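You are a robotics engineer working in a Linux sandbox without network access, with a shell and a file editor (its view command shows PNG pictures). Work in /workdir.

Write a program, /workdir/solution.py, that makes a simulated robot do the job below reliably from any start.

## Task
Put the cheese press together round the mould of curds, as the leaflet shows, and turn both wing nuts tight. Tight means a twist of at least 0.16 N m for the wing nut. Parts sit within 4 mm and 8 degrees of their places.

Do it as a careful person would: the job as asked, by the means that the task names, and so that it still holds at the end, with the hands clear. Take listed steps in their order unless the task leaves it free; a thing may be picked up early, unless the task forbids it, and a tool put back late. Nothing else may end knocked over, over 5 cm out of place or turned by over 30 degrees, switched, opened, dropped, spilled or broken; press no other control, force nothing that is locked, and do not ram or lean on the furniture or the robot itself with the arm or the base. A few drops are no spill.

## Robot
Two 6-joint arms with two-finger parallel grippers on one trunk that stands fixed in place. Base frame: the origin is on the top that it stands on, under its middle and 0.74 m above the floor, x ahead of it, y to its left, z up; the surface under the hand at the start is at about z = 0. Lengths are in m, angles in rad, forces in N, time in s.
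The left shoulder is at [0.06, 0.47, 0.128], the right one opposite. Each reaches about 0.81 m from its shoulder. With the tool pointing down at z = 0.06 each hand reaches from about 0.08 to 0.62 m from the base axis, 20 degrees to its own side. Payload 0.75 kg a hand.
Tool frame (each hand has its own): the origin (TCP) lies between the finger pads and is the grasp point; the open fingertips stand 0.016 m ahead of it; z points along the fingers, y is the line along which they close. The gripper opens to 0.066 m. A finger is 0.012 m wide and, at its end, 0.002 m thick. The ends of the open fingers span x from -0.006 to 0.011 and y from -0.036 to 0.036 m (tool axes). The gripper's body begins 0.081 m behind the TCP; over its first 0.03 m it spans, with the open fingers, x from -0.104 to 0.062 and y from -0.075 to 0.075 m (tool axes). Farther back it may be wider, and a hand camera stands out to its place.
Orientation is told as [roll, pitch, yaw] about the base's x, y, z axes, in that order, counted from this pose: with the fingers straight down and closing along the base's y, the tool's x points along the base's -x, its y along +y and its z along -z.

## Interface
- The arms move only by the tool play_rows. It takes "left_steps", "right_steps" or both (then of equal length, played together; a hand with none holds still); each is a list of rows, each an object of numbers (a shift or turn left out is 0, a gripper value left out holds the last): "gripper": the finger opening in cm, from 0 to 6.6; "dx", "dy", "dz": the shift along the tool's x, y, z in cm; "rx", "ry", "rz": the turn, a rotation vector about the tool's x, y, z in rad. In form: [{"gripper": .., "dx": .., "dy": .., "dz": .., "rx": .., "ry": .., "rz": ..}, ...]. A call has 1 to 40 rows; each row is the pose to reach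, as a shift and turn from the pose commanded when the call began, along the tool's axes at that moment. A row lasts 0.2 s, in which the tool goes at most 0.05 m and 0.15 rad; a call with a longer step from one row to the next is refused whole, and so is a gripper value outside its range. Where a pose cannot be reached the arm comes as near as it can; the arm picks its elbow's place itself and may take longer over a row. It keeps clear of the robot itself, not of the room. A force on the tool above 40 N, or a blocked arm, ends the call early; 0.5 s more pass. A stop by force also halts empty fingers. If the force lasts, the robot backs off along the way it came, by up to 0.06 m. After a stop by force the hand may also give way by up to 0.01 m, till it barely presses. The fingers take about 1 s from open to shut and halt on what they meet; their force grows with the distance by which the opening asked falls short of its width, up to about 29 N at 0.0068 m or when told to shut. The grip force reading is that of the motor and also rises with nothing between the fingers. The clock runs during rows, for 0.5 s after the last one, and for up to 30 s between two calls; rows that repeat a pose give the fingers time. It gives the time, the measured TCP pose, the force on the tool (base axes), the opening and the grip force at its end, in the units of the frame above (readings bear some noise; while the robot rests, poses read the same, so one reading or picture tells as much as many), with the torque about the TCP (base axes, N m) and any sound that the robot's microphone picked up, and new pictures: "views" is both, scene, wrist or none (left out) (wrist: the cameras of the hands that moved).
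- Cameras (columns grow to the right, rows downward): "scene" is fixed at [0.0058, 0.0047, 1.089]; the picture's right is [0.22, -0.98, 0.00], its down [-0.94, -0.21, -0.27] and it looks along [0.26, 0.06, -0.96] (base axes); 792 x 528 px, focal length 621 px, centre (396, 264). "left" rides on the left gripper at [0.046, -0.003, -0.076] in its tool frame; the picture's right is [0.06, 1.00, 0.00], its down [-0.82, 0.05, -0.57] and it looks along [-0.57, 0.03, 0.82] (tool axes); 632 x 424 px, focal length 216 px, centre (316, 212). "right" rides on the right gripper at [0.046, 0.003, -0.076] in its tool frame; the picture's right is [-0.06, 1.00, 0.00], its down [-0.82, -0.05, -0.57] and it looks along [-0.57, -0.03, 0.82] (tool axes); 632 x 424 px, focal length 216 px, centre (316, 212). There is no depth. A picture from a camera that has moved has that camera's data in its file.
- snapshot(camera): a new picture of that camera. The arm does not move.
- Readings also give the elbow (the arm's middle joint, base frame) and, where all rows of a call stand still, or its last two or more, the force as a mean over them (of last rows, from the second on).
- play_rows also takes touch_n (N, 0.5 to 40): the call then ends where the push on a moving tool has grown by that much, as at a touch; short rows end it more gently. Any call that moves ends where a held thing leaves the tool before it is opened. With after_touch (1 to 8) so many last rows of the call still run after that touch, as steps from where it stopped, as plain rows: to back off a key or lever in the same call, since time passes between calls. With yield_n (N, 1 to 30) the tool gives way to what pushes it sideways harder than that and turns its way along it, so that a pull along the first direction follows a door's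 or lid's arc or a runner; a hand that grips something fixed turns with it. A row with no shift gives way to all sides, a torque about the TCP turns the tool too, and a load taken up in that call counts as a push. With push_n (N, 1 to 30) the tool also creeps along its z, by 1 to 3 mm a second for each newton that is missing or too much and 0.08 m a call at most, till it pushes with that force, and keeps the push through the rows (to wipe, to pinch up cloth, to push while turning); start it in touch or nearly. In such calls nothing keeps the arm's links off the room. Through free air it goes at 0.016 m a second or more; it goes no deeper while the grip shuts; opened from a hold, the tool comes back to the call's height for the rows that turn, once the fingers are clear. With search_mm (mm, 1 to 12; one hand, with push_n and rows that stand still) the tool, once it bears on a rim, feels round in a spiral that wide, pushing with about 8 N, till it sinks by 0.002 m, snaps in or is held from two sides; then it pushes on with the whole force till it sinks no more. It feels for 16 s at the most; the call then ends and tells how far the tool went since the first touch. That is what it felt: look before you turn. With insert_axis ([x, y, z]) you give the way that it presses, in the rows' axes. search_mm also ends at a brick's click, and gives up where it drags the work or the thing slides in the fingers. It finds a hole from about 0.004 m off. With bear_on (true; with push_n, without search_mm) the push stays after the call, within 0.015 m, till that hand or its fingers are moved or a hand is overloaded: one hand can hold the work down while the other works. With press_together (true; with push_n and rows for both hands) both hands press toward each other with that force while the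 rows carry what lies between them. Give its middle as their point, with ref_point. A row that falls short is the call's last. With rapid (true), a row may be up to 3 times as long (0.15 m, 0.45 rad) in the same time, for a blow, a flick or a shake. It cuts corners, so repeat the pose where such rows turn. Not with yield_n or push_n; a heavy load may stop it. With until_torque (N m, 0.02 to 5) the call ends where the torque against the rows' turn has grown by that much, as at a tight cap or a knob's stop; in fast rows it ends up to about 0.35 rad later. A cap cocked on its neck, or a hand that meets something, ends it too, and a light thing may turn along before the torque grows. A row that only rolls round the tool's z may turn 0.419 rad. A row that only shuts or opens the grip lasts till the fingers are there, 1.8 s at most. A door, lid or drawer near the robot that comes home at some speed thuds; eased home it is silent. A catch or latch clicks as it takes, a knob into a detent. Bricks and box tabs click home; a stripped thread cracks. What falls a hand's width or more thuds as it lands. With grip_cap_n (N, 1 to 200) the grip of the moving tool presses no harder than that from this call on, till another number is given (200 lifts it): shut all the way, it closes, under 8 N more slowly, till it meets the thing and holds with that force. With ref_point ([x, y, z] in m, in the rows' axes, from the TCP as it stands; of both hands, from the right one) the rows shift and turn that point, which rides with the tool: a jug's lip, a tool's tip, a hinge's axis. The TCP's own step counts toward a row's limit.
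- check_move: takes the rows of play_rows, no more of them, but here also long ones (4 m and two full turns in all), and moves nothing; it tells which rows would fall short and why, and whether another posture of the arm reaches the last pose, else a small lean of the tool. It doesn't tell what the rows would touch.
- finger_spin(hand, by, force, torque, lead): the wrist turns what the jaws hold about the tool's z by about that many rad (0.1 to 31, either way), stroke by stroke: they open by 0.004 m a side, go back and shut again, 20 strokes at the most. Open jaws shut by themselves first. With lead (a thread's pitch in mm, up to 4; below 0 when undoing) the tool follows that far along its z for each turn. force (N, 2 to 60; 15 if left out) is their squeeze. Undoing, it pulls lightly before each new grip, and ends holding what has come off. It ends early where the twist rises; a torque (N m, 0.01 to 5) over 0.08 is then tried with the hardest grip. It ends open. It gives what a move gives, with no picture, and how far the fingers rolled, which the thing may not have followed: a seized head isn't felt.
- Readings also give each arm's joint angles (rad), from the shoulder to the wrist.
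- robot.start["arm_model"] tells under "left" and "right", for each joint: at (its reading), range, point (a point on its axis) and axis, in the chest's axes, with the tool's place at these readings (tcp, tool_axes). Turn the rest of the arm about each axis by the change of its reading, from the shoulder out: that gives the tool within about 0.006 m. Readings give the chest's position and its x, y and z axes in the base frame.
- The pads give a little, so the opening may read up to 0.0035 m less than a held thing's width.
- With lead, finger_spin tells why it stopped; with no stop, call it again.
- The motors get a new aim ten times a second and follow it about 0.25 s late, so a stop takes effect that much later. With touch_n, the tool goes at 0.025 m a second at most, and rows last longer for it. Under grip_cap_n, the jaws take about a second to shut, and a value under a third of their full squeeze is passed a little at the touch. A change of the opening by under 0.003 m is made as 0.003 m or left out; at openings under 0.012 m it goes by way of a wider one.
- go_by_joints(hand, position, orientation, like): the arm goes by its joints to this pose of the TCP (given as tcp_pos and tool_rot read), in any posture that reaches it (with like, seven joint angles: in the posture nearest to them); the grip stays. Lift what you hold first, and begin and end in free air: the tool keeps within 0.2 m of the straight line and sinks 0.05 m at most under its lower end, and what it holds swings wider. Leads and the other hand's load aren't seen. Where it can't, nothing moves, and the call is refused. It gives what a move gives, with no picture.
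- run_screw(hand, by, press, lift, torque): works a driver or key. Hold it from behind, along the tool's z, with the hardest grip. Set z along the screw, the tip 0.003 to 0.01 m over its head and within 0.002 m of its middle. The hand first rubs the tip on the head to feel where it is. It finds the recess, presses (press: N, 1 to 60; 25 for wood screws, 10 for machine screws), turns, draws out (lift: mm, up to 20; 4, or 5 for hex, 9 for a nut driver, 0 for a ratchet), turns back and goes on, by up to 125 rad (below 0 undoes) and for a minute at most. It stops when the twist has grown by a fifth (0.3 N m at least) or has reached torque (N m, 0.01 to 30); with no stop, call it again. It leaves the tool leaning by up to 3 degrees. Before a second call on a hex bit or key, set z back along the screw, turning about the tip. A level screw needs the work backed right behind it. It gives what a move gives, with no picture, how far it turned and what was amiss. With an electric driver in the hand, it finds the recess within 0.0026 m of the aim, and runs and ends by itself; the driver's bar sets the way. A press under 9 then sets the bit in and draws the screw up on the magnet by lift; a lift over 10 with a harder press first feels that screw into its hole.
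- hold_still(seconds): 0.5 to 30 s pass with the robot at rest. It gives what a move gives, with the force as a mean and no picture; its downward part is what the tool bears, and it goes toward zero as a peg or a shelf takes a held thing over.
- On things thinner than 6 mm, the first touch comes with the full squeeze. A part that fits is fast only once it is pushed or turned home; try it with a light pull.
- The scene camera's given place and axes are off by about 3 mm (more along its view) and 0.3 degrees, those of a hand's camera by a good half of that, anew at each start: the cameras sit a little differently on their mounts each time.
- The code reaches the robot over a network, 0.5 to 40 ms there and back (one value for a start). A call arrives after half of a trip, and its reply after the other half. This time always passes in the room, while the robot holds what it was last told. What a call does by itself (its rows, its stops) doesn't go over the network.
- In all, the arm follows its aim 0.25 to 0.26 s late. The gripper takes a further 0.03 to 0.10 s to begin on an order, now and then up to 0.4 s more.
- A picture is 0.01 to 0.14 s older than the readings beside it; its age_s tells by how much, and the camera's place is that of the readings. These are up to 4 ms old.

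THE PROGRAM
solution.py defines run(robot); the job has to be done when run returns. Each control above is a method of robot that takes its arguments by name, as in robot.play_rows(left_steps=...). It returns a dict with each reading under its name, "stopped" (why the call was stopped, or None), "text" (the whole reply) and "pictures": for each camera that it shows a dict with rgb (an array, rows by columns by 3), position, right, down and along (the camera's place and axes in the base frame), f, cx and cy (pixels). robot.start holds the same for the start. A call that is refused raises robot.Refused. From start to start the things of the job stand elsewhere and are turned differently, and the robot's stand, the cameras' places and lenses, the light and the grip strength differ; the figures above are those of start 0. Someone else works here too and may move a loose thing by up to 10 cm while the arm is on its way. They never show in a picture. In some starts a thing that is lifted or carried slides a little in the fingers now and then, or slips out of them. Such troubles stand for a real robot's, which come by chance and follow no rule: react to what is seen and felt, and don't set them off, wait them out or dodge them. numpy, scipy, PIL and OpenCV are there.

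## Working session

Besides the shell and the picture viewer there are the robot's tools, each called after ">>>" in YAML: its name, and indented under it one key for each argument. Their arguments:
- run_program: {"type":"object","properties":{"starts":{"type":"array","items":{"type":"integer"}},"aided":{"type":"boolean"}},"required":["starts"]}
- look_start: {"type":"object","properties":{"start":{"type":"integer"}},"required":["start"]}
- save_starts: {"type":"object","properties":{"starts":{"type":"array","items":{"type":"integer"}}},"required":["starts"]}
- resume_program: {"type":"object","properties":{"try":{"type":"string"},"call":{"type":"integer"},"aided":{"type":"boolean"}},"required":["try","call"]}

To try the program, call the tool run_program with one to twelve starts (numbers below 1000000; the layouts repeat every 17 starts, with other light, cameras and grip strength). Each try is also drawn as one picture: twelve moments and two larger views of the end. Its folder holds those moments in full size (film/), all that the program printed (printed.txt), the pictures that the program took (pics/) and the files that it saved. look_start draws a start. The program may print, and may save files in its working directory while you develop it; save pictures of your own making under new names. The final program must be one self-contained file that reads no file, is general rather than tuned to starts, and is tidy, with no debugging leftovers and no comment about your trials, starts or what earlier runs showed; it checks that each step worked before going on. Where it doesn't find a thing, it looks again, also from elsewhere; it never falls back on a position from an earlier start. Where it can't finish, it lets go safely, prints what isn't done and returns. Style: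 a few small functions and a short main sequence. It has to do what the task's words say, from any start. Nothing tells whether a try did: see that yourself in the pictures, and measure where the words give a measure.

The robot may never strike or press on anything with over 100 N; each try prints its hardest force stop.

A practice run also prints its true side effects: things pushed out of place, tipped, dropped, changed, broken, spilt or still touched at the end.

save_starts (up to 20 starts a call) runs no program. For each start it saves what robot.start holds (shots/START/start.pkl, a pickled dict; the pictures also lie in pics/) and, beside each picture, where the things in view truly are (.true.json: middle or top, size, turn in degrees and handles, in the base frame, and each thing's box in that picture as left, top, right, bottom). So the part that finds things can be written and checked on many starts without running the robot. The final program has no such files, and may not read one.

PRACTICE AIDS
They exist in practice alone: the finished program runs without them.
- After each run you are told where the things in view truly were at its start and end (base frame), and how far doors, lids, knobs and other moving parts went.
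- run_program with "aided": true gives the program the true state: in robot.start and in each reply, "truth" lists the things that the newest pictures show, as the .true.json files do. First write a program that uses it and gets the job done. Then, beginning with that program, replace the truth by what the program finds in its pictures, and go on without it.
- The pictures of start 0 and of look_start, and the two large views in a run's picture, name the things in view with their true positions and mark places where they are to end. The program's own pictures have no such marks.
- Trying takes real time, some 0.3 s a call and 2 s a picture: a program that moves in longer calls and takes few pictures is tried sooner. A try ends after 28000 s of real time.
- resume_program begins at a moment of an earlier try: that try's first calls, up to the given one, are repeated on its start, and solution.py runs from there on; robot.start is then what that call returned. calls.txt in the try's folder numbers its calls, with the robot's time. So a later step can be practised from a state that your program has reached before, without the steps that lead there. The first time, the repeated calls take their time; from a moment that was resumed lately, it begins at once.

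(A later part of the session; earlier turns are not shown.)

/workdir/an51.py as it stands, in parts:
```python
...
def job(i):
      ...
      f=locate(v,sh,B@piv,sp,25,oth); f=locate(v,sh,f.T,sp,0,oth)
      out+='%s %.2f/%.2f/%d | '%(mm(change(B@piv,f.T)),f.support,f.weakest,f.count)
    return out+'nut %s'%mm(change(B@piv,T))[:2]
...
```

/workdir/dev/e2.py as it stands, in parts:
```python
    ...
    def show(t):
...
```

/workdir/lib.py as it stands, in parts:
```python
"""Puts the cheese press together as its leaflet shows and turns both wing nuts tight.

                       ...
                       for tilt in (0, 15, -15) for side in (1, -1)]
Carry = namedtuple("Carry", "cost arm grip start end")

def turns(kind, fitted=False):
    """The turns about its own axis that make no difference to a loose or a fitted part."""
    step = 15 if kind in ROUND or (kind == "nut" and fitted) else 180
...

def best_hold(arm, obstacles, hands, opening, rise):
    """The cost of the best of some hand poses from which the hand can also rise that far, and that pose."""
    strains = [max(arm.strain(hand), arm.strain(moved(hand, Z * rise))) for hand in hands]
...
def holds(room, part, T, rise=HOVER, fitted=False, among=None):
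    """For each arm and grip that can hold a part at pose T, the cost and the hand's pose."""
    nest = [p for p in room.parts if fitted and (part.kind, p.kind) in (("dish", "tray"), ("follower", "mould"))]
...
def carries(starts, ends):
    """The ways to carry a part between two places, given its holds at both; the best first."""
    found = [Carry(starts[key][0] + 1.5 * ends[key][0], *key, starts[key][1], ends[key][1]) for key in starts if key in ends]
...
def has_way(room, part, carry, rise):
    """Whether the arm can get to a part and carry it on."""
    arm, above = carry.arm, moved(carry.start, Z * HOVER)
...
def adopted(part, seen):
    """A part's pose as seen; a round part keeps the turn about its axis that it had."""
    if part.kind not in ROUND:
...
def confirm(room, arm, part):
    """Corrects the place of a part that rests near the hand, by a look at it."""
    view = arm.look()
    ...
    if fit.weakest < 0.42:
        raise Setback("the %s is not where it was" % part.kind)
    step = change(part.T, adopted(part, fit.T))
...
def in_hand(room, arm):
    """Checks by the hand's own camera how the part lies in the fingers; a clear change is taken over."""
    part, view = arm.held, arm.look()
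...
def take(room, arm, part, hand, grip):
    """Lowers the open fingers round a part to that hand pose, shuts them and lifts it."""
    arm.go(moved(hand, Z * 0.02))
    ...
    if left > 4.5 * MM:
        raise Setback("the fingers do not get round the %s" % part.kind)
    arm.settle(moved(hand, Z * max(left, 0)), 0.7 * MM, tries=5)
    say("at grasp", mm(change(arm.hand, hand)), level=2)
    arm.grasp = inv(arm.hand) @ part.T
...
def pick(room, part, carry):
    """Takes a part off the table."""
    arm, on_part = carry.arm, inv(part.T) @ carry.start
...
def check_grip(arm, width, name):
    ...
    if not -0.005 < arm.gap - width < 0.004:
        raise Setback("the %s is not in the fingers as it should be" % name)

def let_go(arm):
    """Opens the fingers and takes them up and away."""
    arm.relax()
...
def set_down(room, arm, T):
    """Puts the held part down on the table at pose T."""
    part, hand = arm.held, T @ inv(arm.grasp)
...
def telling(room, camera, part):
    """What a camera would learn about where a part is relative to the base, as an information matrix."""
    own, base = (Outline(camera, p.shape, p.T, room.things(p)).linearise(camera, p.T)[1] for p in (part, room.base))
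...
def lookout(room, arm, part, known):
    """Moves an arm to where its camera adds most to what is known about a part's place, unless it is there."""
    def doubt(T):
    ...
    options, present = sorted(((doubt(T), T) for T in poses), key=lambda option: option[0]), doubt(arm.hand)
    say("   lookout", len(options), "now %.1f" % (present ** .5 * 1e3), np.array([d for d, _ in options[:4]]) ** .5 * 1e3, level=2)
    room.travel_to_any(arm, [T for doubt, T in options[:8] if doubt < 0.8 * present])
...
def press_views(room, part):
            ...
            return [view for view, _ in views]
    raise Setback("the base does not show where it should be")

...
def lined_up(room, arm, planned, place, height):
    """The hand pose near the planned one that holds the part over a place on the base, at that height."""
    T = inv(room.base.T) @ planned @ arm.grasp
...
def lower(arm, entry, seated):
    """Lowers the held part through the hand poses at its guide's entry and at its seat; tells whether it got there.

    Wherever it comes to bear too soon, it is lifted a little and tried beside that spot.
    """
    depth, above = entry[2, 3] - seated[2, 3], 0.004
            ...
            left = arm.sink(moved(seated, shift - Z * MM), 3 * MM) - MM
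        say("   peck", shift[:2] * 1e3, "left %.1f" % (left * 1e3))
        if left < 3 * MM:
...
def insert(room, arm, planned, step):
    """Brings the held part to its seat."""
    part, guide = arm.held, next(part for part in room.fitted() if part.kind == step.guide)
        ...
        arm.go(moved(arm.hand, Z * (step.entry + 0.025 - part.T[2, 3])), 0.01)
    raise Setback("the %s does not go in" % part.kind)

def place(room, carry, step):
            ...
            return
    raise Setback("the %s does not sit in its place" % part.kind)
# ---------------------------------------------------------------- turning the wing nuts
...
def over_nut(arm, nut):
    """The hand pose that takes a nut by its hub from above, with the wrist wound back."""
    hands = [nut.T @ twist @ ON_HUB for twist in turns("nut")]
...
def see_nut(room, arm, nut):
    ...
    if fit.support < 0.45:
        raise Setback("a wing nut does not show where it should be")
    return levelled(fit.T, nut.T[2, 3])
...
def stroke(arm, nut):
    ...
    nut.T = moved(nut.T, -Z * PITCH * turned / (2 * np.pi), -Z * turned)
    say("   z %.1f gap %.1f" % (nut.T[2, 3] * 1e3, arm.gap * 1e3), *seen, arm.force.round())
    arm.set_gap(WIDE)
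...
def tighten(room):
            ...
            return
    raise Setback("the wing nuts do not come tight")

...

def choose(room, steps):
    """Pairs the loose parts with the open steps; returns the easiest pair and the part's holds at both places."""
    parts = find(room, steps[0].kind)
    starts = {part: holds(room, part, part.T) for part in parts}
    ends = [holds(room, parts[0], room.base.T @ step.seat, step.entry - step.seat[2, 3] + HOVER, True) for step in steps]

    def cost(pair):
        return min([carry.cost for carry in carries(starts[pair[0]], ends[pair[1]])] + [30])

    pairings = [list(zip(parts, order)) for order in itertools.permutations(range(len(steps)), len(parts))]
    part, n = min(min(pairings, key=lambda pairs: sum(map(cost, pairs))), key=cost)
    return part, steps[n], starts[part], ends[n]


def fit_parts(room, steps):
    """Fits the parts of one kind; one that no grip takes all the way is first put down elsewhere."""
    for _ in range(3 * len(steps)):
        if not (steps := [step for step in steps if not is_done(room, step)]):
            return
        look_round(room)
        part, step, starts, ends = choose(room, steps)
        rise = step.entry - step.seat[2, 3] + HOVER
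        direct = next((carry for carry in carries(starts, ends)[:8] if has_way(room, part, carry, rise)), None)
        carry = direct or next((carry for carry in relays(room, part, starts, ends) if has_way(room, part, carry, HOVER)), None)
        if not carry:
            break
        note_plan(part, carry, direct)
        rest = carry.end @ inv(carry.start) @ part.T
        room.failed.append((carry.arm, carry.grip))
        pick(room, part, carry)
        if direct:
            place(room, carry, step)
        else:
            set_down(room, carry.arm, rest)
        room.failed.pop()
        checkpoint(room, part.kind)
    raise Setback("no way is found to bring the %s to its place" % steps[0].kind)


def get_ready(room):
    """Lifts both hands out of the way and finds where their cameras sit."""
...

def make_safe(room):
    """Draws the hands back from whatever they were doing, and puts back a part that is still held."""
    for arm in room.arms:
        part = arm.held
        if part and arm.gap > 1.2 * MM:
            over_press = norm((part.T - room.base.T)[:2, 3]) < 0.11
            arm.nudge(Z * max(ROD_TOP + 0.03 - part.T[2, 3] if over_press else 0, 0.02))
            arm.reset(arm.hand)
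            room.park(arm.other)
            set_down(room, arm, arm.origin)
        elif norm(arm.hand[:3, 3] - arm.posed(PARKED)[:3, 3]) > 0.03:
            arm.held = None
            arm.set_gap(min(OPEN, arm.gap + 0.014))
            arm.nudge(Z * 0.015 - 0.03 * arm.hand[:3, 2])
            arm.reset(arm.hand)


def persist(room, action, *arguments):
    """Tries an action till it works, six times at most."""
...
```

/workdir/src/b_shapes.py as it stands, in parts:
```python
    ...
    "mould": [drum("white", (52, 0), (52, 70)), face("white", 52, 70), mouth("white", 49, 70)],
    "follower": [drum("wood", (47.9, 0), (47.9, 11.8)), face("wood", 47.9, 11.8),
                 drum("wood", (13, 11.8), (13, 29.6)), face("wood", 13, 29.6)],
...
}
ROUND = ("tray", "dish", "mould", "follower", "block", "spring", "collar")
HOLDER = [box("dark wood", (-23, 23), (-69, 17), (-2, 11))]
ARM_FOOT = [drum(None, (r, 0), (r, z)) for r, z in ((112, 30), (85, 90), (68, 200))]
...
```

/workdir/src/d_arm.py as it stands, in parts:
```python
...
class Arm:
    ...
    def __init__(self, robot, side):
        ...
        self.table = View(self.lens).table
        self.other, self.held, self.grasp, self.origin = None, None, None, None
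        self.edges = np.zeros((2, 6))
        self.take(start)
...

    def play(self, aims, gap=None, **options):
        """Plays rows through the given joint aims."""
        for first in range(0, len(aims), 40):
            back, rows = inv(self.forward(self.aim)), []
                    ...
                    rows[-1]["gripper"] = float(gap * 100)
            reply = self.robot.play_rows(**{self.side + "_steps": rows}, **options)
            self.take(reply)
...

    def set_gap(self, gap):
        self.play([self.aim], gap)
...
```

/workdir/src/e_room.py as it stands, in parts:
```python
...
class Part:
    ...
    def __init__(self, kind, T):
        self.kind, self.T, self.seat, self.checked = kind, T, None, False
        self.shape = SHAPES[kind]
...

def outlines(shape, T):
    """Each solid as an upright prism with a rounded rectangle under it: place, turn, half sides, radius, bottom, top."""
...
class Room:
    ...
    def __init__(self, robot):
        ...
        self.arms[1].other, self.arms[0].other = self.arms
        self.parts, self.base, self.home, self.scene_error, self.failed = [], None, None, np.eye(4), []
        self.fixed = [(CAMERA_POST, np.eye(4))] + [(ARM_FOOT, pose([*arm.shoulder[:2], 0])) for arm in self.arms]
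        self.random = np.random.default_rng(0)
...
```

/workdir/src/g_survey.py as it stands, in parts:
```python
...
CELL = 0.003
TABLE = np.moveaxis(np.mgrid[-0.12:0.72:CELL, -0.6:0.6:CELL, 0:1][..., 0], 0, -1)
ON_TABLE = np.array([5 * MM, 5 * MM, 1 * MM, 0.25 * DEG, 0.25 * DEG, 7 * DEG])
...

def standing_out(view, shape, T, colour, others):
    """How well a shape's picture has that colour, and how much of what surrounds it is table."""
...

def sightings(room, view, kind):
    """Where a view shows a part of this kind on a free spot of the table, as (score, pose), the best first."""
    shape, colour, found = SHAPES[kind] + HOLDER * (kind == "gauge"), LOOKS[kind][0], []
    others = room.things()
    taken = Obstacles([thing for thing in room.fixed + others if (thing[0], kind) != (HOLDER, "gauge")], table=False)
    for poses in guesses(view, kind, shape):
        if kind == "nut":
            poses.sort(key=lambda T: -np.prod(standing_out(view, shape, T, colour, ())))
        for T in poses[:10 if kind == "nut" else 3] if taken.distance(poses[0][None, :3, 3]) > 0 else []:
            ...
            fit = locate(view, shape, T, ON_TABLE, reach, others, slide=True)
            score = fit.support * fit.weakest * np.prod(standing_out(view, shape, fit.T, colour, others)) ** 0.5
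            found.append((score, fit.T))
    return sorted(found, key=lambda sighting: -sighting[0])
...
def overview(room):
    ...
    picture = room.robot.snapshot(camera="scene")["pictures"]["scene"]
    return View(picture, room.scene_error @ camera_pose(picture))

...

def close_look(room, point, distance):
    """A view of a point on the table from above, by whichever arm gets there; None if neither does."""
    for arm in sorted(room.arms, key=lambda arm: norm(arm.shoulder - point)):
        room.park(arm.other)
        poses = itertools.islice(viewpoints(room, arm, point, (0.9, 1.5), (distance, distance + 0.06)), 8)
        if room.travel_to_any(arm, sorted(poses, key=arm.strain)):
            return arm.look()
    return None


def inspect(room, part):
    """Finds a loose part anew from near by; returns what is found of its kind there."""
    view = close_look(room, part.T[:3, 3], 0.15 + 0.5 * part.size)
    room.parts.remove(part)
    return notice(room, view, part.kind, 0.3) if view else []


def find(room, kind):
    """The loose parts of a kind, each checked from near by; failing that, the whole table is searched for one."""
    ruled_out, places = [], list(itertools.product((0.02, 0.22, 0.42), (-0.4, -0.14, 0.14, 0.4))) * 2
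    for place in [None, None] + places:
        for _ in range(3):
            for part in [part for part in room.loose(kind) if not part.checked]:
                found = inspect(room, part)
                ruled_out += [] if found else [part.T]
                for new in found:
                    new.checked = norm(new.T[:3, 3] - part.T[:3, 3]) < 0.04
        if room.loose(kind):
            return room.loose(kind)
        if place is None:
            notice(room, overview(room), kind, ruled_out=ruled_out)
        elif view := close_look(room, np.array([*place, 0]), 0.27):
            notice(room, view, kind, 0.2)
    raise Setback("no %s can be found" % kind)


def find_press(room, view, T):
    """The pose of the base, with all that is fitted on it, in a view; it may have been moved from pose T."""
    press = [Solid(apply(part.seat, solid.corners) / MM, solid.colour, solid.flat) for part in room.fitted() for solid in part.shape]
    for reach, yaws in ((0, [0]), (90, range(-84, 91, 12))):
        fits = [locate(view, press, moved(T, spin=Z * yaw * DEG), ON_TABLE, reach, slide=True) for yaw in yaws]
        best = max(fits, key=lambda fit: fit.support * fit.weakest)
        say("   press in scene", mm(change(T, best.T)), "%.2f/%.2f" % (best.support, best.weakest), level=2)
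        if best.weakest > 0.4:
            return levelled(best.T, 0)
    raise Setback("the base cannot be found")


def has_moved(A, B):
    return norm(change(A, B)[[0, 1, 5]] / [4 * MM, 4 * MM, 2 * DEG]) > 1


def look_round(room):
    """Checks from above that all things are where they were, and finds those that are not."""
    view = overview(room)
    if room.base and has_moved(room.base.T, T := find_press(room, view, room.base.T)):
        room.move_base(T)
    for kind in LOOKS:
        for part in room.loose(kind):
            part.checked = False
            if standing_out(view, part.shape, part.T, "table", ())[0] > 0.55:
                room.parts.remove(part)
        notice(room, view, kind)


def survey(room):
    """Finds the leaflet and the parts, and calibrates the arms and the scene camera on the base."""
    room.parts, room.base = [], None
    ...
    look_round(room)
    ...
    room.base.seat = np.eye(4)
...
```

View /workdir/v/s.png

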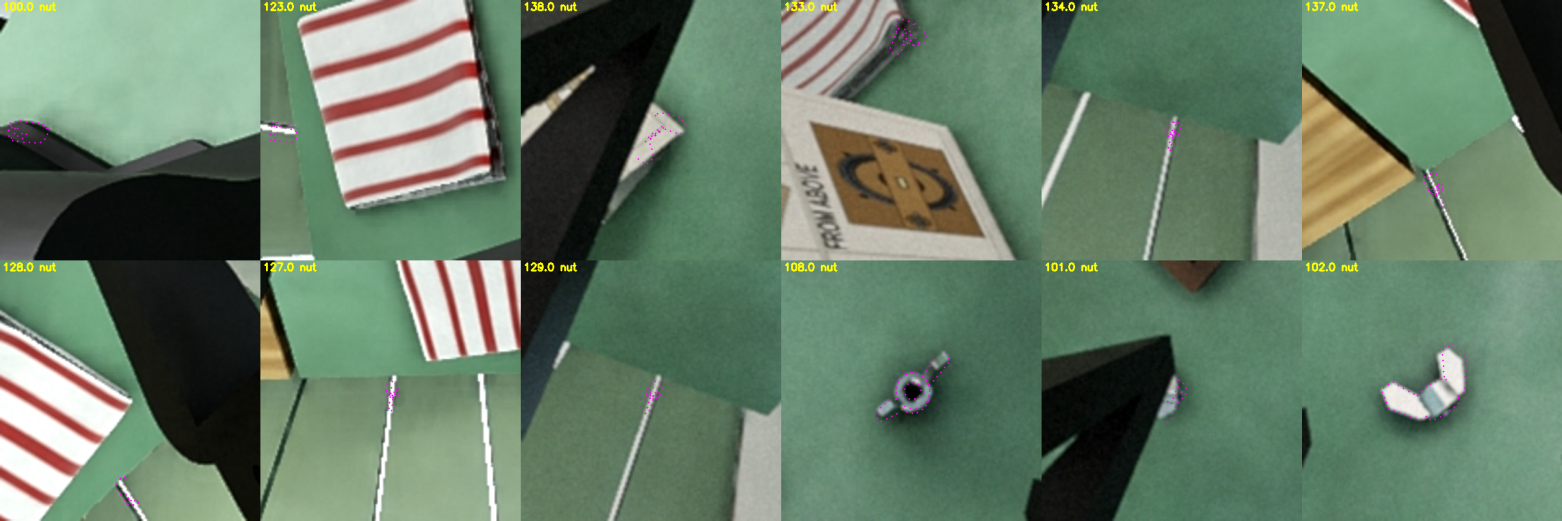

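```bash
cd /workdir && cp -r src src_033 && python - <<'E'
def sub(f,a,b,n=1):
    s=open('src/'+f).read(); assert s.count(a)>=1,(f,a); 
    assert n is None or s.count(a)==n,(f,a,s.count(a))
    open('src/'+f,'w').write(s.replace(a,b))
def between(f,start,end,new):
    s=open('src/'+f).read(); i=s.index(start); j=s.index(end,i) if end else len(s)
    open('src/'+f,'w').write(s[:i]+new+s[j:])

# ---- shapes
sub('b_shapes.py','''ROUND = ("tray", "dish", "mould", "follower", "block", "spring", "collar")
''','''STACK = ("tray", "dish", "mould", "follower", "block")
ROUND = (*STACK, "spring", "collar")
FRAME = ("base", "bar", "gauge", "spring", "collar")
''')

# ---- arm
sub('d_arm.py','''    def play(self, aims, gap=None, **options):
        """Plays rows through the given joint aims."""
''','''    def spaced(self, aims):
        """These joint aims, with more between those that lie farther apart than a row can go."""
        rows = [self.aim]
        for aim in aims:
            step, rolls = change(self.forward(rows[-1]), self.forward(aim)), np.array_equal(aim[:5], rows[-1][:5])
            size = abs(aim[5] - rows[-1][5]) / 0.36 if rolls else max(norm(step[:3]) / 0.045, norm(step[3:]) / 0.14)
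            rows += list(np.linspace(rows[-1], aim, int(size) + 2)[1:])
        return rows[1:]

    def play(self, aims, gap=None):
        """Plays rows through the given joint aims."""
        aims = self.spaced(aims)
''')
sub('d_arm.py','''rows}, **options)''','''rows})''')
sub('d_arm.py','''    def set_gap(self, gap):''','''    def roll(self, angle):
        """Turns the wrist alone, to that reading."""
        self.play([np.r_[self.aim[:5], angle]])

    def set_gap(self, gap):''')
sub('d_arm.py','''        self.other, self.held, self.grasp, self.origin = None, None, None, None
        self.edges = np.zeros((2, 6))''','''        self.other, self.held, self.grasp = None, None, None
        self.edges, self.twists = np.zeros((2, 6)), []''')

# ---- room
sub('e_room.py','''        self.kind, self.T, self.seat, self.checked = kind, T, None, False''','''        self.kind, self.T, self.origin, self.seat, self.checked = kind, T, T, None, False''')
sub('e_room.py','''        self.parts, self.base, self.home, self.scene_error, self.failed = [], None, None, np.eye(4), []
''','''        self.parts, self.base, self.home = [], None, None
        self.scene, self.scene_error = None, np.eye(4)
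        self.begun, self.failed = None, []
''')
sub('e_room.py','''def outlines(shape, T):''','''def joined(parts, origin):
    """Fitted parts as one shape, about an origin on the base."""
    return [Solid(apply(inv(origin) @ part.seat, solid.corners) / MM, solid.colour, solid.flat)
            for part in parts for solid in part.shape]


def outlines(shape, T):''')

# ---- survey
sub('g_survey.py','-0.12:0.72:CELL','-0.12:0.66:CELL')
between('g_survey.py','def standing_out(','def sightings(','''def silhouette(view, shape, T):
    """A mask of the pixels that a shape covers, leaving out what stands high on it."""
    mask = np.zeros(view.size[::-1], np.uint8)
    for solid in shape:
        pixels, depth = view.project(apply(T, solid.corners))
        if depth.min() > 0.02 and solid.corners[:, 2].min() < 0.03:
            cv2.fillConvexPoly(mask, cv2.convexHull(np.rint(pixels * 8).astype(np.int32)), 1, shift=3)
    return mask


def standing_out(view, shape, T, colour, others=()):
    """From 0 to 1, how well a shape shows in that colour, unhidden by others and with table round it."""
    mask, depth = silhouette(view, shape, T), view.project(T[:3, 3])[1]
    width = int(np.clip(0.006 * view.f / depth, 2, 12))
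    near, far = (cv2.dilate(mask, cv2.getStructuringElement(cv2.MORPH_ELLIPSE, (k * width + 1,) * 2)) for k in (2, 4))
    inside, around = (np.argwhere(area)[::1 + area.sum() // 700] for area in (mask > 0, far > near))
    if min(len(inside), len(around)) < 12:
        return 0.0
    shown = (view.cast(inside[:, ::-1], others)[0] > depth - 0.02).mean()
    free = np.isinf(view.cast(around[:, ::-1], others)[0]) * (1 - view.likeness("black")[tuple(around.T)])
    table = (view.likeness("table")[tuple(around.T)] * free).sum() / max(free.sum(), 0.6 * len(around))
    return shown * (view.likeness(colour)[tuple(inside.T)].mean() * table) ** 0.5


def is_gone(view, part):
    """Whether a view shows mostly bare table where a part was, and right beside that."""
    masks = [silhouette(view, part.shape, moved(part.T, shift)) > 0 for shift in [0 * Z, *ring(6, 0)[::4] * MM]]
    return all(mask.any() and view.likeness("table")[mask].mean() > 0.55 for mask in masks)


''')
sub('g_survey.py','''    others = room.things()
    taken''','''    others = room.things() + [(CAMERA_POST[:1], np.eye(4))]
    taken''')
sub('g_survey.py','-np.prod(standing_out(view, shape, T, colour, ())))','-standing_out(view, shape, T, colour))')
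sub('g_survey.py','''            score = fit.support * fit.weakest * np.prod(standing_out(view, shape, fit.T, colour, others)) ** 0.5
            found.append((score, fit.T))''','''            found.append((fit.support * fit.weakest * standing_out(view, shape, fit.T, colour, others), fit.T))''')
sub('g_survey.py','''    return View(picture, room.scene_error @ camera_pose(picture))''','''    room.scene = View(picture, room.scene_error @ camera_pose(picture))
    return room.scene''')
between('g_survey.py','def close_look(','def find_press(','''def close_look(room, point, distance):
    """A view of a point on the table, from as steeply above as an arm gets; None if neither gets there."""
    arms = sorted(room.arms, key=lambda arm: norm(arm.shoulder - point))
    for rises, arm in itertools.product(((1.15, 1.55), (0.7, 1.15)), arms):
        room.park(arm.other)
        poses = itertools.islice(viewpoints(room, arm, point, rises, (distance, distance + 0.06)), 8)
        if room.travel_to_any(arm, sorted(poses, key=arm.strain)):
            return arm.look()
    return None


def inspect(room, part):
    """Finds a loose part anew from near by; returns what is found of its kind there."""
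    view = close_look(room, part.T[:3, 3], 0.15 + 0.5 * part.size)
    room.parts.remove(part)
    return notice(room, view, part.kind, 0.3 if part.kind in PAIRS else 0.2) if view else []


def find(room, kind):
    """The loose parts of a kind, each checked from near by; while one is missing, the whole table is searched."""
    ruled_out, places = [], list(itertools.product((0.02, 0.22, 0.42), (-0.4, -0.14, 0.14, 0.4)))
    for place in [None, None, *places, None]:
        for _ in range(3):
            for part in [part for part in room.loose(kind) if not part.checked]:
                found = inspect(room, part)
                ruled_out += [] if found else [part.T]
                for new in found:
                    new.checked = norm(new.T[:3, 3] - part.T[:3, 3]) < 0.04
        if not missing(room, kind):
            break
        if place is None:
            notice(room, overview(room), kind, 0.05, ruled_out)
        elif view := close_look(room, np.array([*place, 0]), 0.27):
            notice(room, view, kind, 0.2)
    return room.loose(kind)


''')
between('g_survey.py','def find_press(',None,'''def find_press(room, view, T):
    """The pose of the base, with all that is fitted on it, in a view; it may have been moved from pose T."""
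    press = joined(room.fitted(), np.eye(4))
    for reach, yaws in ((0, [0]), (90, range(-84, 91, 12))):
        fits = [locate(view, press, moved(T, spin=Z * yaw * DEG), ON_TABLE, reach, slide=True) for yaw in yaws]
        best = max(fits, key=lambda fit: fit.support * fit.weakest)
        say("   press in scene", mm(change(T, best.T)), "%.2f/%.2f" % (best.support, best.weakest), level=2)
        if best.weakest > 0.4:
            return levelled(best.T, 0)
    raise Setback("the base cannot be found")


def has_moved(A, B, slack=1):
    return norm(change(A, B)[[0, 1, 5]] / [4 * MM, 4 * MM, 2 * DEG]) > slack


def look_round(room):
    """Checks from above that all things are where they were, and finds those that are not."""
    view = overview(room)
    if room.base and has_moved(room.base.T, T := find_press(room, view, room.base.T)):
        room.move_base(T)
    for kind in LOOKS:
        for part in room.loose(kind):
            part.checked = False
            if is_gone(view, part):
                room.parts.remove(part)
        notice(room, view, kind)


def survey(room):
    """Finds the leaflet and the base, and calibrates the arms and the scene camera on the base."""
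    room.parts, room.base = [], None
    room.fixed = [thing for thing in room.fixed if thing[0] is not LEAFLET] + [(LEAFLET, find_leaflet(overview(room)))]
    look_round(room)
    if not (room.loose("base") or find(room, "base")):
        raise Setback("the base cannot be found")
    room.base, = room.loose("base")
    room.base.seat = np.eye(4)
    room.base.T = before = find_press(room, overview(room), room.base.T)
    calibrate(room)
    if has_moved(before, find_press(room, overview(room), before)):
        raise Setback("the base was moved while the arms were being calibrated")
    room.scene_error = room.base.T @ inv(before) @ room.scene_error
    room.parts, room.home = [room.base], room.base.T


def take_stock(room):
    """Finds all loose parts, so that none of them is run into."""
    look_round(room)
    for kind in LOOKS:
        find(room, kind)

''')
E
cat > src/h_handle.py <<'E'
# ---------------------------------------------------------------- planning how to carry a part

TILTS = (0, 12, 22, 32, 42, 52, 65, 78, -15, -30, -45, -55, -70)
HOVER = 0.035
HUB = 15.4 * MM
Carry = namedtuple("Carry", "cost arm grip start end")


class Grip:
    """A way to hold a part, given in degrees and mm: the hand's tilt, the jaws' direction and place on the part,
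    how low the fingertips go, how much of the fingers bears on it, its width there and the opening beforehand."""

    def __init__(self, tilt, direction, x, y, low, depth, width, opening, bank=0, rest=np.eye(4)):
        height = low + depth / 2 * np.cos(tilt * DEG) + 4.9 * abs(np.sin(tilt * DEG))
        R = turn(X * bank * DEG) @ turn(-Y * tilt * DEG) @ DOWN
        on_part = inv(rest) @ upright([0, 0, 0], direction * DEG) @ pose(np.array([x, y, height]) * MM, R)
        self.T = on_part @ pose(np.array([-PAD_X, 0, depth / 2 - 16]) * MM)
        self.cost, self.width, self.opening = abs(x) / 80, width * MM, opening * MM


def tilted(*ways, tilts=TILTS):
    return [Grip(tilt, *numbers) for tilt in tilts for numbers in ways]


# The grips with which each part is fitted.  A nut is held by its hub, on the wrist's axis, so that it can be turned.
GRIPS = {
    "tray": tilted(*((0, 0, side * 61.2, 3.5, 9, 3, 24, -side * 4.5) for side in (1, -1))),
    "dish": tilted(*((0, 0, side * 54.3, 12.5, 9.5, 3.5, 24) for side in (1, -1))),
    "mould": tilted(*((0, 0, side * 50.2, 56, 14, 3, 24) for side in (1, -1))),
    "follower": tilted((0, 0, 0, 14, 15, 26, 48)),
    "block": tilted((0, 0, 0, 15, 18, 48, 66)),
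    "bar": tilted(*((0, x, 0, 5, 15, 36, 48) for x in (0, -25, 25, -55, 55))),
    "gauge": tilted((0, 0, 0, 52, 16, 8, 30), (90, 0, 0, 52, 16, 24, 44)),
    "spring": tilted((0, 0, 0, 14, 16, 19, 36)),
    "collar": tilted((0, 0, 0, 1, 7, 25, 42)),
    "nut": [Grip(0, 0, -PAD_X, 0, 3.5, 7.3, HUB / MM, 36)],
}
# More grips, for standing up or shifting a part that lies on its side.
TABLE_GRIPS = {
    "spring": tilted((0, 0, 0, 14, 16, 19, 36), tilts=(90, 110, -90, -110)),
    "nut": tilted((90, 0, 0, 9.5, 10, 40, 56), tilts=(25, 35, 45, 55, 65, 90, 110, -35, -45, -55, -90, -110))
    + tilted(*((90 - side * 90, 0, side * 5.6, 2, 9, 10.8, 44, 0, RESTS["nut"][0]) for side in (1, -1)), tilts=(0, 15, -15)),
}


def turns(kind, fitted=False):
    """The turns about its own axis that make no difference to a loose or a fitted part."""
    step = 15 if kind in ROUND or (kind == "nut" and fitted) else 180
    return [upright([0, 0, 0], angle * DEG) for angle in range(0, 360, step)]


def best_hold(arm, obstacles, hands, opening, rise):
    """The cost of the best of some hand poses from which the hand can also rise that far, and that pose."""
    slants = [0.6 * (np.pi - lean(hand)) ** 2 + 0.25 * (hand[2, 0] > 0.1) for hand in hands]
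    strains = [max(arm.strain(hand), arm.strain(moved(hand, Z * rise))) + slant for hand, slant in zip(hands, slants)]
    best = (np.inf, None)
    for n in np.argsort(strains):
        if strains[n] >= best[0]:
            break
        bodies = [arm.body(moved(hands[n], Z * rise * share), opening) for share in (0, 0.5, 1)]
        bulk = [body[:len(HAND_SKIN)] for body in bodies]
        room = min(*map(obstacles.distance, bulk), bulk[0][:, 2].min())
        cost = strains[n] + 0.01 / max(room, 1e-6)
        if room > 0.005 and cost < best[0] and bodies[0][:, 2].min() > 0 and min(map(obstacles.distance, bodies)) > 0.0015:
            best = (cost, hands[n])
    return best


def holds(room, part, T, rise=HOVER, fitted=False, among=None):
    """For each arm and grip that can hold a part at pose T, the cost and the hand's pose."""
    nest = [p for p in room.parts if fitted and (part.kind, p.kind) in (("dish", "tray"), ("follower", "mould"))]
    obstacles, found = Obstacles(room.fixed + room.things(part, *nest), table=False), {}
    grips = GRIPS[part.kind] + ([] if fitted else TABLE_GRIPS.get(part.kind, []))
    for arm, grip in itertools.product(room.arms, grips) if among is None else among:
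        cost, hand = best_hold(arm, obstacles, [T @ twist @ grip.T for twist in turns(part.kind, fitted)], grip.opening, rise)
        if hand is not None:
            found[arm, grip] = cost + grip.cost + room.failed.count((arm, grip)), hand
    return found


def carries(starts, ends):
    """The ways to carry a part between two places, given its holds at both; the best first."""
    found = [Carry(starts[key][0] + 1.5 * ends[key][0], *key, starts[key][1], ends[key][1]) for key in starts if key in ends]
    return sorted(found, key=lambda carry: carry.cost)


def free_places(room, part):
    """Poses in which a part may rest on bare table, well clear of everything."""
    obstacles, rests = Obstacles(room.fixed + room.things(part), table=False), RESTS.get(part.kind, [np.eye(4)])
    patch = np.vstack([ring(20 + share * part.size / MM, 0) for share in (0, 0.25, 0.5)]) * MM
    for n in range(0 if part.kind == "gauge" else 3000):
        x, y, yaw = room.random.uniform([0.05, -0.45, -np.pi], [0.5, 0.45, np.pi])
        T = upright([x, y, 0], yaw) @ rests[n % len(rests)]
        table = sample(room.scene.likeness("table"), room.scene.project(patch + [x, y, 0])[0][None])
        if (table > 0.05).mean() > 0.93 and obstacles.distance(apply(T, part.skin)) > 0.035:
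            yield T


def stopovers(room, part, ends):
    """The holds for putting a part down on the table where it can be taken anew and go on to these ends."""
    places = ((T, carries(holds(room, part, T, among=ends), ends)) for T in itertools.islice(free_places(room, part), 400))
    found = {}
    for T, onward in itertools.islice(((T, onward) for T, onward in places if onward), 60 if part.kind == "nut" else 12):
        for key, (cost, hand) in holds(room, part, T).items():
            if key not in found or cost + onward[0].cost < found[key][0]:
                found[key] = cost + onward[0].cost, hand
    return found


def has_way(room, part, carry, rise):
    """Whether the arm can get to a part and carry it on."""
    arm, above = carry.arm, moved(carry.start, Z * HOVER)
    if not room.route(arm, arm.hand, above, carry.grip.opening):
        return False
    arm.held, arm.grasp, before = part, inv(carry.start) @ part.T, part.T
    way = room.route(arm, above, moved(carry.end, Z * rise), carry.grip.width)
    arm.held, part.T = None, before
    return bool(way)


def plan_carry(room, part, starts, ends, rise):
    """The best next carry of a part, and whether it goes all the way; otherwise it ends on the table."""
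    for stops in range(3):
        for carry in carries(starts, ends)[:8]:
            if has_way(room, part, carry, HOVER if stops else rise):
                return carry, not stops
        ends = stopovers(room, part, ends)
    raise Setback("no way is found to bring the %s to its place" % part.kind)


# ---------------------------------------------------------------- picking up and putting down

IN_HAND = np.array([2 * MM] * 3 + [3 * DEG] * 3)


def adopted(part, seen):
    """A part's pose as seen; a round part keeps the turn about its axis that it had."""
    if part.kind not in ROUND:
        return seen
    return moved(part.T, seen[:3, 3] - part.T[:3, 3], np.cross(part.T[:3, 2], seen[:3, 2]))


def confirm(room, arm, part):
    """Corrects the place of a part that rests near the hand, by a look at it."""
    view = arm.look()
    fit = locate(view, part.shape, part.T, ON_TABLE, 20, room.things(part))
    note("pick", arm, view, part, fit)
    if fit.weakest < 0.42:
        raise Setback("the %s is not where it was" % part.kind)
    step = change(part.T, adopted(part, fit.T))
    part.T = moved(part.T, step[:3], Z * step[5])


def in_hand(room, arm):
    """Checks by the hand's own camera how the part lies in the fingers; a clear change is taken over."""
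    part, view = arm.held, arm.look()
    others = room.things(part)
    fit = locate(view, part.shape, part.T, IN_HAND, 14, others)
    note("in hand", arm, view, part, fit)
    seen = adopted(part, fit.T)
    if fit.weakest > 0.5 and norm(change(part.T, seen) / IN_HAND) > 1:
        arm.grasp = inv(arm.hand) @ seen


def check_grip(arm, width, name):
    say("gap", arm.gap, width, level=2)
    if not max(width - 0.005, 0.6 * MM) < arm.gap < width + 0.004:
        raise Setback("the %s is not in the fingers as it should be" % name)


def take(room, arm, part, hand, grip):
    """Lowers the open fingers round a part to that hand pose, shuts them and lifts it."""
    arm.go(moved(hand, Z * 0.02))
    arm.settle(moved(hand, Z * 0.018), 1.2 * MM)
    left = arm.sink(hand, 3 * MM)
    if left > 4.5 * MM:
        raise Setback("the fingers do not get round the %s" % part.kind)
    arm.settle(moved(hand, Z * max(left, 0)), 0.7 * MM, tries=5)
    say("at grasp", mm(change(arm.hand, hand)), level=2)
    arm.grasp = inv(arm.hand) @ part.T
    arm.grasp[1, 3] = (inv(hand) @ part.T)[1, 3]
    arm.set_gap(0.0)
    check_grip(arm, grip.width, part.kind)
    arm.held = part
    arm.go(moved(arm.hand, Z * HOVER), 0.01)
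    check_grip(arm, grip.width, part.kind)
    in_hand(room, arm)


def pick(room, part, carry):
    """Takes a part off the table."""
    arm, on_part = carry.arm, inv(part.T) @ carry.start
    room.travel(arm, moved(carry.start, Z * HOVER), carry.grip.opening)
    confirm(room, arm, part)
    arm.go(moved(part.T @ on_part, Z * 0.02))
    confirm(room, arm, part)
    part.origin = part.T
    take(room, arm, part, part.T @ on_part, carry.grip)


def let_go(arm):
    """Opens the fingers and takes them up and away."""
    arm.relax()
    arm.held = None
    arm.set_gap(min(OPEN, arm.gap + 0.014))
    arm.go(moved(arm.hand, Z * HOVER), 0.01)


def set_down(room, arm, T):
    """Puts the held part down on the table at pose T."""
    part, hand = arm.held, T @ inv(arm.grasp)
    room.travel(arm, moved(hand, Z * HOVER))
    arm.go(moved(hand, Z * 0.012))
    arm.sink(moved(hand, -Z * 0.003), 2 * MM)
    part.T, part.checked = T, False
    let_go(arm)


def put_aside(room, arm):
    """Puts the held part back where it came from, or else on any free place."""
    part = arm.held
    room.park(arm.other)
    obstacles = Obstacles(room.fixed + room.things(part), table=False)
    for T in itertools.chain([part.origin], itertools.islice(free_places(room, part), 100)):
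        hands = [T @ twist @ inv(arm.grasp) for twist in turns(part.kind)]
        arm.held = None
        hand = best_hold(arm, obstacles, hands, arm.gap + 0.014, HOVER)[1]
        arm.held = part
        if hand is not None and room.route(arm, arm.hand, moved(hand, Z * HOVER), arm.gap):
            return set_down(room, arm, hand @ arm.grasp)
    raise Setback("there is nowhere to put the %s down" % part.kind)


# ---------------------------------------------------------------- measuring on the press

SHAKE = np.repeat([3 * MM, 0.6 * DEG], 3)
ROUGH = np.array([4 * MM, 4 * MM, 3 * MM, 0.8 * DEG, 0.8 * DEG, 2 * DEG])
SEATED = np.array([1.2 * MM, 1.2 * MM, 0.5 * MM, 0.3 * DEG, 0.3 * DEG, 0.3 * DEG])
CARRIED = np.array([2.5 * MM, 2.5 * MM, 2 * MM, 1.2 * DEG, 1.2 * DEG, 1.5 * DEG])


def telling(room, camera, part):
    """What a camera would learn about where a part is relative to the base, as an information matrix."""
    own, base = (Outline(camera, p.shape, p.T, room.things(p)).linearise(camera, p.T)[1] for p in (part, room.base))
    shift, eye = own[:, :3], np.vstack([own[:, 6:], base[:, 6:]])
    coupled = shift.T @ own[:, 6:]
    information = shift.T @ shift - coupled @ inv(eye.T @ eye + np.diag((2 * SHAKE) ** -2)) @ coupled.T
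    ray = unit(part.T[:3, 3] - camera.T[:3, 3])
    across = np.eye(3) - np.outer(ray, ray)
    return across @ information @ across / 9 * (len(base) > 110)


def lookout(room, arm, part, known):
    """Moves an arm to where its camera adds most to what is known about a part's place, unless it is there."""
    def doubt(T):
        return np.trace(inv(known + telling(room, Camera(arm.lens, T @ arm.mount, arm.hiders(T)), part))[:2, :2])

    point, near = apply(part.T, part.skin.mean(0)) - 0.02 * Z, 0.11 + 0.4 * part.size
    poses = itertools.islice(viewpoints(room, arm, point, (0.1, 1.0), (near, near + 0.18)), 30)
    options, present = sorted(((doubt(T), T) for T in poses), key=lambda option: option[0]), doubt(arm.hand)
    say("   lookout", len(options), "now %.1f" % (present ** .5 * 1e3), np.array([d for d, _ in options[:4]]) ** .5 * 1e3, level=2)
    room.travel_to_any(arm, [T for doubt, T in options[:8] if doubt < 0.8 * present])


def press_view(room, arm, part, slack):
    """A look at the press near a part, with the camera's pose made to agree with it; None if it does not show.

    Where the press shows farther from its known place than the slack allows, that place is corrected.
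    """
    frame = [p for p in room.fitted() if p.kind in FRAME]
    view, others, pivot = arm.look(), room.things(*frame), pose(apply(inv(room.base.T), part.T[:3, 3]))
    shape, expected, fits = joined(frame, pivot), room.base.T @ pivot, []
    for reach in (0, 20, 45):
        fits.append(locate(view, shape, locate(view, shape, expected, ROUGH, reach, others).T, ROUGH, 0, others))
        if fits[-1].support > 0.82:
            break
    fit = max(fits, key=lambda fit: fit.support)
    say("   press in view", arm.side, slack, mm(change(expected, fit.T)), "%.2f/%.2f/%d" % (fit.support, fit.weakest, fit.count), len(fits), level=2)
    if fit.support < 0.68 or fit.count < 110:
        return None
    if has_moved(expected, fit.T, slack):
        room.move_base(levelled(fit.T, pivot[2, 3]) @ inv(pivot))
    view.T = room.base.T @ pivot @ inv(fit.T) @ view.T
    return view


def press_views(room, part):
    """Views of a part on or over the press: from the hand that holds it, and from two sides by the free arms."""
    room.things()
    free = sorted((arm for arm in room.arms if not arm.held), key=lambda arm: norm((arm.hand - part.T)[:3, 3]))
    own = [press_view(room, arm, part, 0) for arm in room.arms if arm.held]
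    views = [(view, inv(room.base.T) @ view.T) for view in own if view]
    wanted, known = len(views) + 2, np.diag(CARRIED[:3] ** -2)
    for arm in (free * 4)[:4]:
        lookout(room, arm, part, known)
        known = known + telling(room, Camera(arm.lens, arm.hand @ arm.mount, arm.hiders(arm.hand)), part)
        if view := press_view(room, arm, part, 2):
            views.append((view, inv(room.base.T) @ view.T))
        if len(views) == wanted:
            for view, on_base in views:
                view.T = room.base.T @ on_base
            return [view for view, _ in views]
    raise Setback("the base does not show where it should be")


def measure(room, part, least):
    """Finds how a part lies on or over the base, and the stack under it; tells whether that much of it showed."""
    views = press_views(room, part)
    parts = [*room.fitted(), part]
    fits = [Fit(p.shape, p.T, CARRIED if p is part else SEATED * (1e-3 if p is room.base else 1)) for p in parts]
    for p, fit in zip(parts[1:], fits[1:]):
        search(views, fit, room.things(p))
    refine(views, fits, room.things(*parts), shake=SHAKE)
    note_all(room, views, parts, fits)
    for p, fit in zip(parts[:-1], fits):
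        if p.kind in STACK and fit.weakest > 0.55 and fit.count > 150:
            p.seat = levelled(inv(room.base.T) @ adopted(p, fit.T), p.seat[2, 3])
    room.move_base(room.base.T)
    if fits[-1].support < least:
        return False
    part.T = adopted(part, fits[-1].T)
    for arm in room.arms:
        if arm.held is part:
            arm.grasp = inv(arm.hand) @ part.T
    return True


# ---------------------------------------------------------------- fitting a part

PECKS = [np.zeros(3), *ring(1.8, 0)[::4] * MM]


def lower(arm, entry, seated):
    """Lowers the held part through the hand poses at its guide's entry and at its seat; tells whether it got there.

    Wherever it comes to bear too soon, it is lifted a little and tried beside that spot.
    """
    depth, above = entry[2, 3] - seated[2, 3], 0.004
    for shift in PECKS:
        arm.settle(moved(entry, shift + Z * above), 0.7 * MM)
        left = arm.sink(moved(entry, shift - Z * 0.006), 1.5 * MM) + depth - 0.006
        if left < depth - 0.005:
            left = arm.sink(moved(seated, shift - Z * MM), 3 * MM) - MM
        say("   peck", shift[:2] * 1e3, "left %.1f" % (left * 1e3))
        if left < min(5 * MM, depth / 2):
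            return True
        above = left - depth + 0.004
    return False


def holds_fast(arm):
    """Whether what the hand grips withstands a light pull upwards."""
    arm.relax()
    start, edges = arm.hand, arm.edges
    for _ in range(3):
        arm.steer(moved(start, Z * 0.005))
        say("   pull", (arm.hand - start)[:3, 3] * 1e3, arm.force)
    arm.edges = edges
    return arm.hand[2, 3] - start[2, 3] < 0.003


def start_thread(arm, entry, seated):
    """Sets the held nut on its rod and turns it, here and there, till the thread holds it; tells whether it does."""
    for shift in PECKS:
        arm.settle(moved(entry, shift + Z * 0.004), 0.5 * MM)
        left = arm.sink(moved(seated, shift - Z * 0.005), 1 * MM)
        say("   peck", shift[:2] * 1e3, "left %.1f" % (left * 1e3), arm.force)
        start = arm.aim[5]
        arm.roll(min(start, 0.3))
        arm.roll(arm.aim[5] + 2.4)
        say("   rolled", arm.force, arm.torque)
        if holds_fast(arm):
            return True
        arm.roll(start)
    return False


def lined_up(room, arm, planned, place, height):
    """The hand pose near the planned one that holds the part over a place on the base, at that height."""
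    T = inv(room.base.T) @ planned @ arm.grasp
    yaw = bearing(T[:, 0]) - (wrap(bearing(T[:, 0]), np.pi) if arm.held.kind in ("bar", "gauge") else 0)
    return room.base.T @ upright([*place[:2, 3], height], yaw) @ inv(arm.grasp)


def insert(room, arm, planned, step):
    """Brings the held part to its seat."""
    part, guide = arm.held, next(part for part in room.fitted() if part.kind == step.guide)

    def at(height, place=None):
        return lined_up(room, arm, planned, guide.seat @ step.seat if place is None else place, height)

    room.travel(arm, at(step.entry + HOVER))
    room.begun = part, step
    for _ in range(4):
        in_hand(room, arm)
        arm.go(at(step.entry + 0.012))
        arm.settle(at(step.entry + 0.009), 1.5 * MM)
        if measure(room, part, 0.4):
            report(room, arm)
            if part.kind == "nut":
                room.park(arm.other)
            if (start_thread if part.kind == "nut" else lower)(arm, at(step.entry), at(step.seat[2, 3], step.seat)):
                return
        room.things()
        arm.go(moved(arm.hand, Z * (step.entry + 0.025 - part.T[2, 3])), 0.01)
    raise Setback("the %s does not go in" % part.kind)


def on_seat(room, part, step):
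    """The pose on the base at a step's seat, turned as the part is."""
    return upright(step.seat[:3, 3], bearing((inv(room.base.T) @ part.T)[:, 0]))


def count_as_fitted(room, part, seat):
    part.seat, room.begun = seat, None
    room.move_base(room.base.T)


def put_in(room, carry, step):
    """Seats the held part and lets go of it.  A nut is known to be on once its thread holds it."""
    arm, part = carry.arm, carry.arm.held
    insert(room, arm, carry.end, step)
    check_grip(arm, carry.grip.width, part.kind)
    room.things()
    let_go(arm)
    if part.kind == "nut":
        count_as_fitted(room, part, on_seat(room, part, step))


def rise_at(step):
    return step.entry - step.seat[2, 3] + HOVER


def seat_again(room, part, step):
    """Takes a part that sits badly on the press and seats it again."""
    starts, ends = (holds(room, part, T, rise_at(step), True) for T in (part.T, room.base.T @ step.seat))
    for carry in carries(starts, ends)[:6]:
        room.park(carry.arm.other)
        if room.route(carry.arm, carry.arm.hand, moved(carry.start, Z * HOVER), OPEN):
            room.travel(carry.arm, moved(carry.start, Z * HOVER), carry.grip.opening)
            take(room, carry.arm, part, carry.start, carry.grip)
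            return put_in(room, carry._replace(end=carry.start), step)
    raise Setback("the %s cannot be taken again" % part.kind)


def check_seat(room, part, step):
    """Looks at a part that was let go over its seat, and sees to it that it sits well; if it is not there, it is missing."""
    room.parts += [] if part in room.parts else [part]
    for within in (2.5 * MM, 3.2 * MM, 4 * MM):
        part.T = room.base.T @ on_seat(room, part, step)
        if not (measure(room, part, 0.55) or measure(room, part, 0.5)):
            return room.parts.remove(part)
        report(room, None, part)
        T = inv(room.base.T) @ part.T
        off = change(step.seat, T)
        if part.kind == "nut" or (norm(off[:2]) < within and abs(off[2]) < 3.5 * MM and lean(T) < 5 * DEG):
            return count_as_fitted(room, part, levelled(T, step.seat[2, 3]) if part.kind in STACK else on_seat(room, part, step))
        seat_again(room, part, step)
    raise Setback("the %s does not sit in its place" % part.kind)


E
cat > src/i_nuts.py <<'E'
# ---------------------------------------------------------------- turning the wing nuts

ON_ROD = np.array([0.7 * MM, 0.7 * MM, 1.5 * MM, 0.3 * DEG, 0.3 * DEG, 6 * DEG])
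PITCH, LOWEST = 1.25 * MM, 190.3 * MM
WIDE, ROLL_END = 0.056, 1.6
TIGHT = 0.27  # N m over the wrist's friction: the 0.16 N m asked for, and a margin for the reading's scatter


def over_nut(arm, nut):
    """The hand pose that takes a nut by its hub from above, with the wrist wound back."""
    hands = [nut.T @ twist @ GRIPS["nut"][0].T for twist in turns("nut")]
    return min(hands, key=lambda T: abs(arm.solve(T)[5] - (ROLL_END - np.pi + 0.4)))


def see_nut(room, arm, nut):
    """Finds the press, and how a nut is turned on it, by a look from the hand over that nut."""
    view = press_view(room, arm, nut, 0)
    if not view:
        raise Setback("the press does not show where it should be")
    others = room.things(nut)
    fits = [locate(view, nut.shape, moved(nut.T, spin=Z * yaw * DEG), ON_ROD, 0, others) for yaw in range(-90, 90, 10)]
    fit = max(fits, key=lambda fit: fit.support)
    note("nut", arm, view, nut, fit, level=2)
    if fit.support < 0.45:
        raise Setback("a wing nut does not show where it should be")
    nut.seat = moved(nut.seat, spin=Z * change(nut.T, fit.T)[5])
    room.move_base(room.base.T)


def stroke(room, arm, nut):
    """Turns a nut on by about half a turn, or till it is tight; tells whether it is."""
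    arm.roll(arm.solve(over_nut(arm, nut))[5])
    arm.settle(over_nut(arm, nut), 0.7 * MM)
    arm.set_gap(0.0)
    check_grip(arm, HUB, "wing nut")
    start, twist, seen = arm.q[5], 0, []
    while arm.aim[5] < ROLL_END and twist < TIGHT:
        arm.roll(arm.aim[5] + (0.26 if twist < 0.07 else 0.08))
        arm.twists.append(abs(arm.torque[2]))
        twist = arm.twists[-1] - np.median(arm.twists)
        seen.append("%.2f" % arm.twists[-1])
    turned = arm.q[5] - start
    nut.seat = moved(nut.seat, -Z * min(PITCH * turned / (2 * np.pi), nut.seat[2, 3] - LOWEST), -Z * turned)
    room.move_base(room.base.T)
    say("   z %.1f gap %.1f" % (nut.T[2, 3] * 1e3, arm.gap * 1e3), *seen, arm.force.round())
    arm.relax()
    arm.set_gap(WIDE)
    return twist >= TIGHT


def turn_nut(room, nut, strokes):
    """Turns a nut on by that many strokes at most; tells whether it is tight."""
    look_round(room)
    arm = min(room.arms, key=lambda arm: norm((arm.shoulder - nut.T[:3, 3])[:2]))
    room.travel(arm, moved(over_nut(arm, nut), Z * 0.027), WIDE)
    see_nut(room, arm, nut)
    arm.settle(moved(over_nut(arm, nut), Z * 0.02), 1.5 * MM)
    arm.sink(over_nut(arm, nut), 3 * MM)
    for _ in range(strokes):
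        see_nut(room, arm, nut)
        say("      true", np.round(true_rel(room, nut), 0) if true_rel(room, nut) is not None else None, "base", mm(change(room.home, room.base.T))[[0, 1, 5]].round(1))
        if tight := stroke(room, arm, nut):
            break
    arm.go(moved(arm.hand, Z * 0.027), 0.01)
    return tight


def tighten(room):
    """Turns both nuts down by turns, so that the bar stays level, and then tries each once more."""
    nuts = [part for part in room.fitted() if part.kind == "nut"]
    for strokes in (7, 12, 3):
        tight = [turn_nut(room, nut, strokes) for nut in nuts]
        checkpoint(room, "round")
    if not all(tight):
        raise Setback("the wing nuts do not come tight")


E
python - <<'E'
def between(f,start,end,new):
    s=open('src/'+f).read(); i=s.index(start); j=s.index(end,i) if end else len(s)
    open('src/'+f,'w').write(s[:i]+new+s[j:])
between('k_main.py','def choose(','def get_ready(','''def choose(room, steps):
    """Pairs the loose parts with the open steps; returns the easiest pair and the part's holds at both places."""
    parts = find(room, steps[0].kind)
    if not parts:
        raise Setback("no %s can be found" % steps[0].kind)
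    starts = {part: holds(room, part, part.T) for part in parts}
    ends = [holds(room, parts[0], room.base.T @ step.seat, rise_at(step), True) for step in steps]

    def cost(pair):
        return min([carry.cost for carry in carries(starts[pair[0]], ends[pair[1]])] + [30])

    pairings = [list(zip(parts, order)) for order in itertools.permutations(range(len(steps)), len(parts))]
    part, n = min(min(pairings, key=lambda pairs: sum(map(cost, pairs))), key=cost)
    return part, steps[n], starts[part], ends[n]


def fetch(room, steps):
    """Carries a part to its seat; one that no grip takes all the way is put down elsewhere first."""
    look_round(room)
    part, step, starts, ends = choose(room, steps)
    for arm in room.arms:
        room.park(arm)
    carry, all_the_way = plan_carry(room, part, starts, ends, rise_at(step))
    note_plan(part, carry, all_the_way)
    rest = carry.end @ inv(carry.start) @ part.T
    room.begun = None
    room.failed.append((carry.arm, carry.grip))
    pick(room, part, carry)
    if all_the_way:
        put_in(room, carry, step)
    else:
        set_down(room, carry.arm, rest)
    room.failed.pop()


def fit_parts(room, steps):
    """Fits the parts of one kind."""
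    for _ in range(4 * len(steps)):
        if room.begun:
            check_seat(room, *room.begun)
        checkpoint(room, steps[0].kind)
        if not (steps := [step for step in steps if not is_done(room, step)]):
            return
        fetch(room, steps)
    raise Setback("the %s does not get to its place" % steps[0].kind)


''')
between('k_main.py','def make_safe(','def persist(','''def make_safe(room):
    """Draws the hands back from whatever they were doing, and puts down a part that is still held."""
    for arm in sorted(room.arms, key=lambda arm: arm.held is not None):
        part = arm.held
        if part and arm.gap > 0.6 * MM:
            over_press = norm((part.T - room.base.T)[:2, 3]) < 0.11
            arm.nudge(Z * max(ROD_TOP + 0.03 - part.T[2, 3] if over_press else 0, 0.02))
            arm.reset(arm.hand)
            put_aside(room, arm)
            room.begun = None
        elif norm(arm.hand[:3, 3] - arm.posed(PARKED)[:3, 3]) > 0.03:
            room.parts, arm.held = [p for p in room.parts if p is not part], None
            arm.set_gap(min(OPEN, arm.gap + 0.014))
            arm.nudge(Z * 0.015 - 0.03 * arm.hand[:3, 2])
            arm.reset(arm.hand)


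''')
E
grep -h "^\.gap" runs/033*/all.txt | awk '{k=sprintf("%.1f",$3*1000); a[k]=a[k]" "sprintf("%.1f",$2*1000)} END{for(k in a) print k":"a[k]}' | sort -n | cut -c1-200; grep -h "left the tool" runs/0[23]*/printed.txt | head
```

```text
3.0: 2.6 2.6 3.2 3.2 2.2 2.2 3.1 3.4 2.3 2.3 2.7 2.7 1.8 1.8 3.2 3.2
3.5: 3.2 3.2 2.9 2.9 2.9 2.9 3.1 3.1 3.0 3.0 2.4 2.4
8.0: 7.0 7.0 6.6 6.6
10.8: 11.5 11.5 11.2 11.2 11.5 10.9
15.4: 15.0 15.0 15.0 15.0 15.0 15.0 15.0 14.7 15.0 14.7 14.3 15.0 15.0
19.0: 17.9 17.9 17.9 17.9 18.0 18.0 18.0 18.0 17.8 17.8 17.8 17.8
24.0: 23.0 23.0
25.0: 23.5 23.5 24.1 24.1 23.8 23.8 23.5 23.5 23.8 23.8 23.8 23.8
26.0: 24.8 24.8 24.7 24.7 24.8 24.8
36.0: 35.4 35.4 35.3 35.3 35.3 35.3
40.0: 38.7 38.7 38.4 38.4 36.5 38.6 38.6 37.9 37.9 38.6 38.6 37.0 37.0 38.5 38.5 0.0 38.5 38.5
48.0: 46.5 46.5 47.0 47.0 46.9 46.9
Setback: the right arm was stopped in row 1 (right hand): the held thing left the tool; the commanded pose is now the measured one
Setback: the left arm was stopped in row 4 (left hand): the held thing left the tool; the commanded pose is now the measured one
Setback: the left arm was stopped in row 1 (left hand): the held thing left the tool; the commanded pose is now the measured one
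Setback: the left arm was stopped in row 1 (left hand): the held thing left the tool; the commanded pose is now the measured one
```

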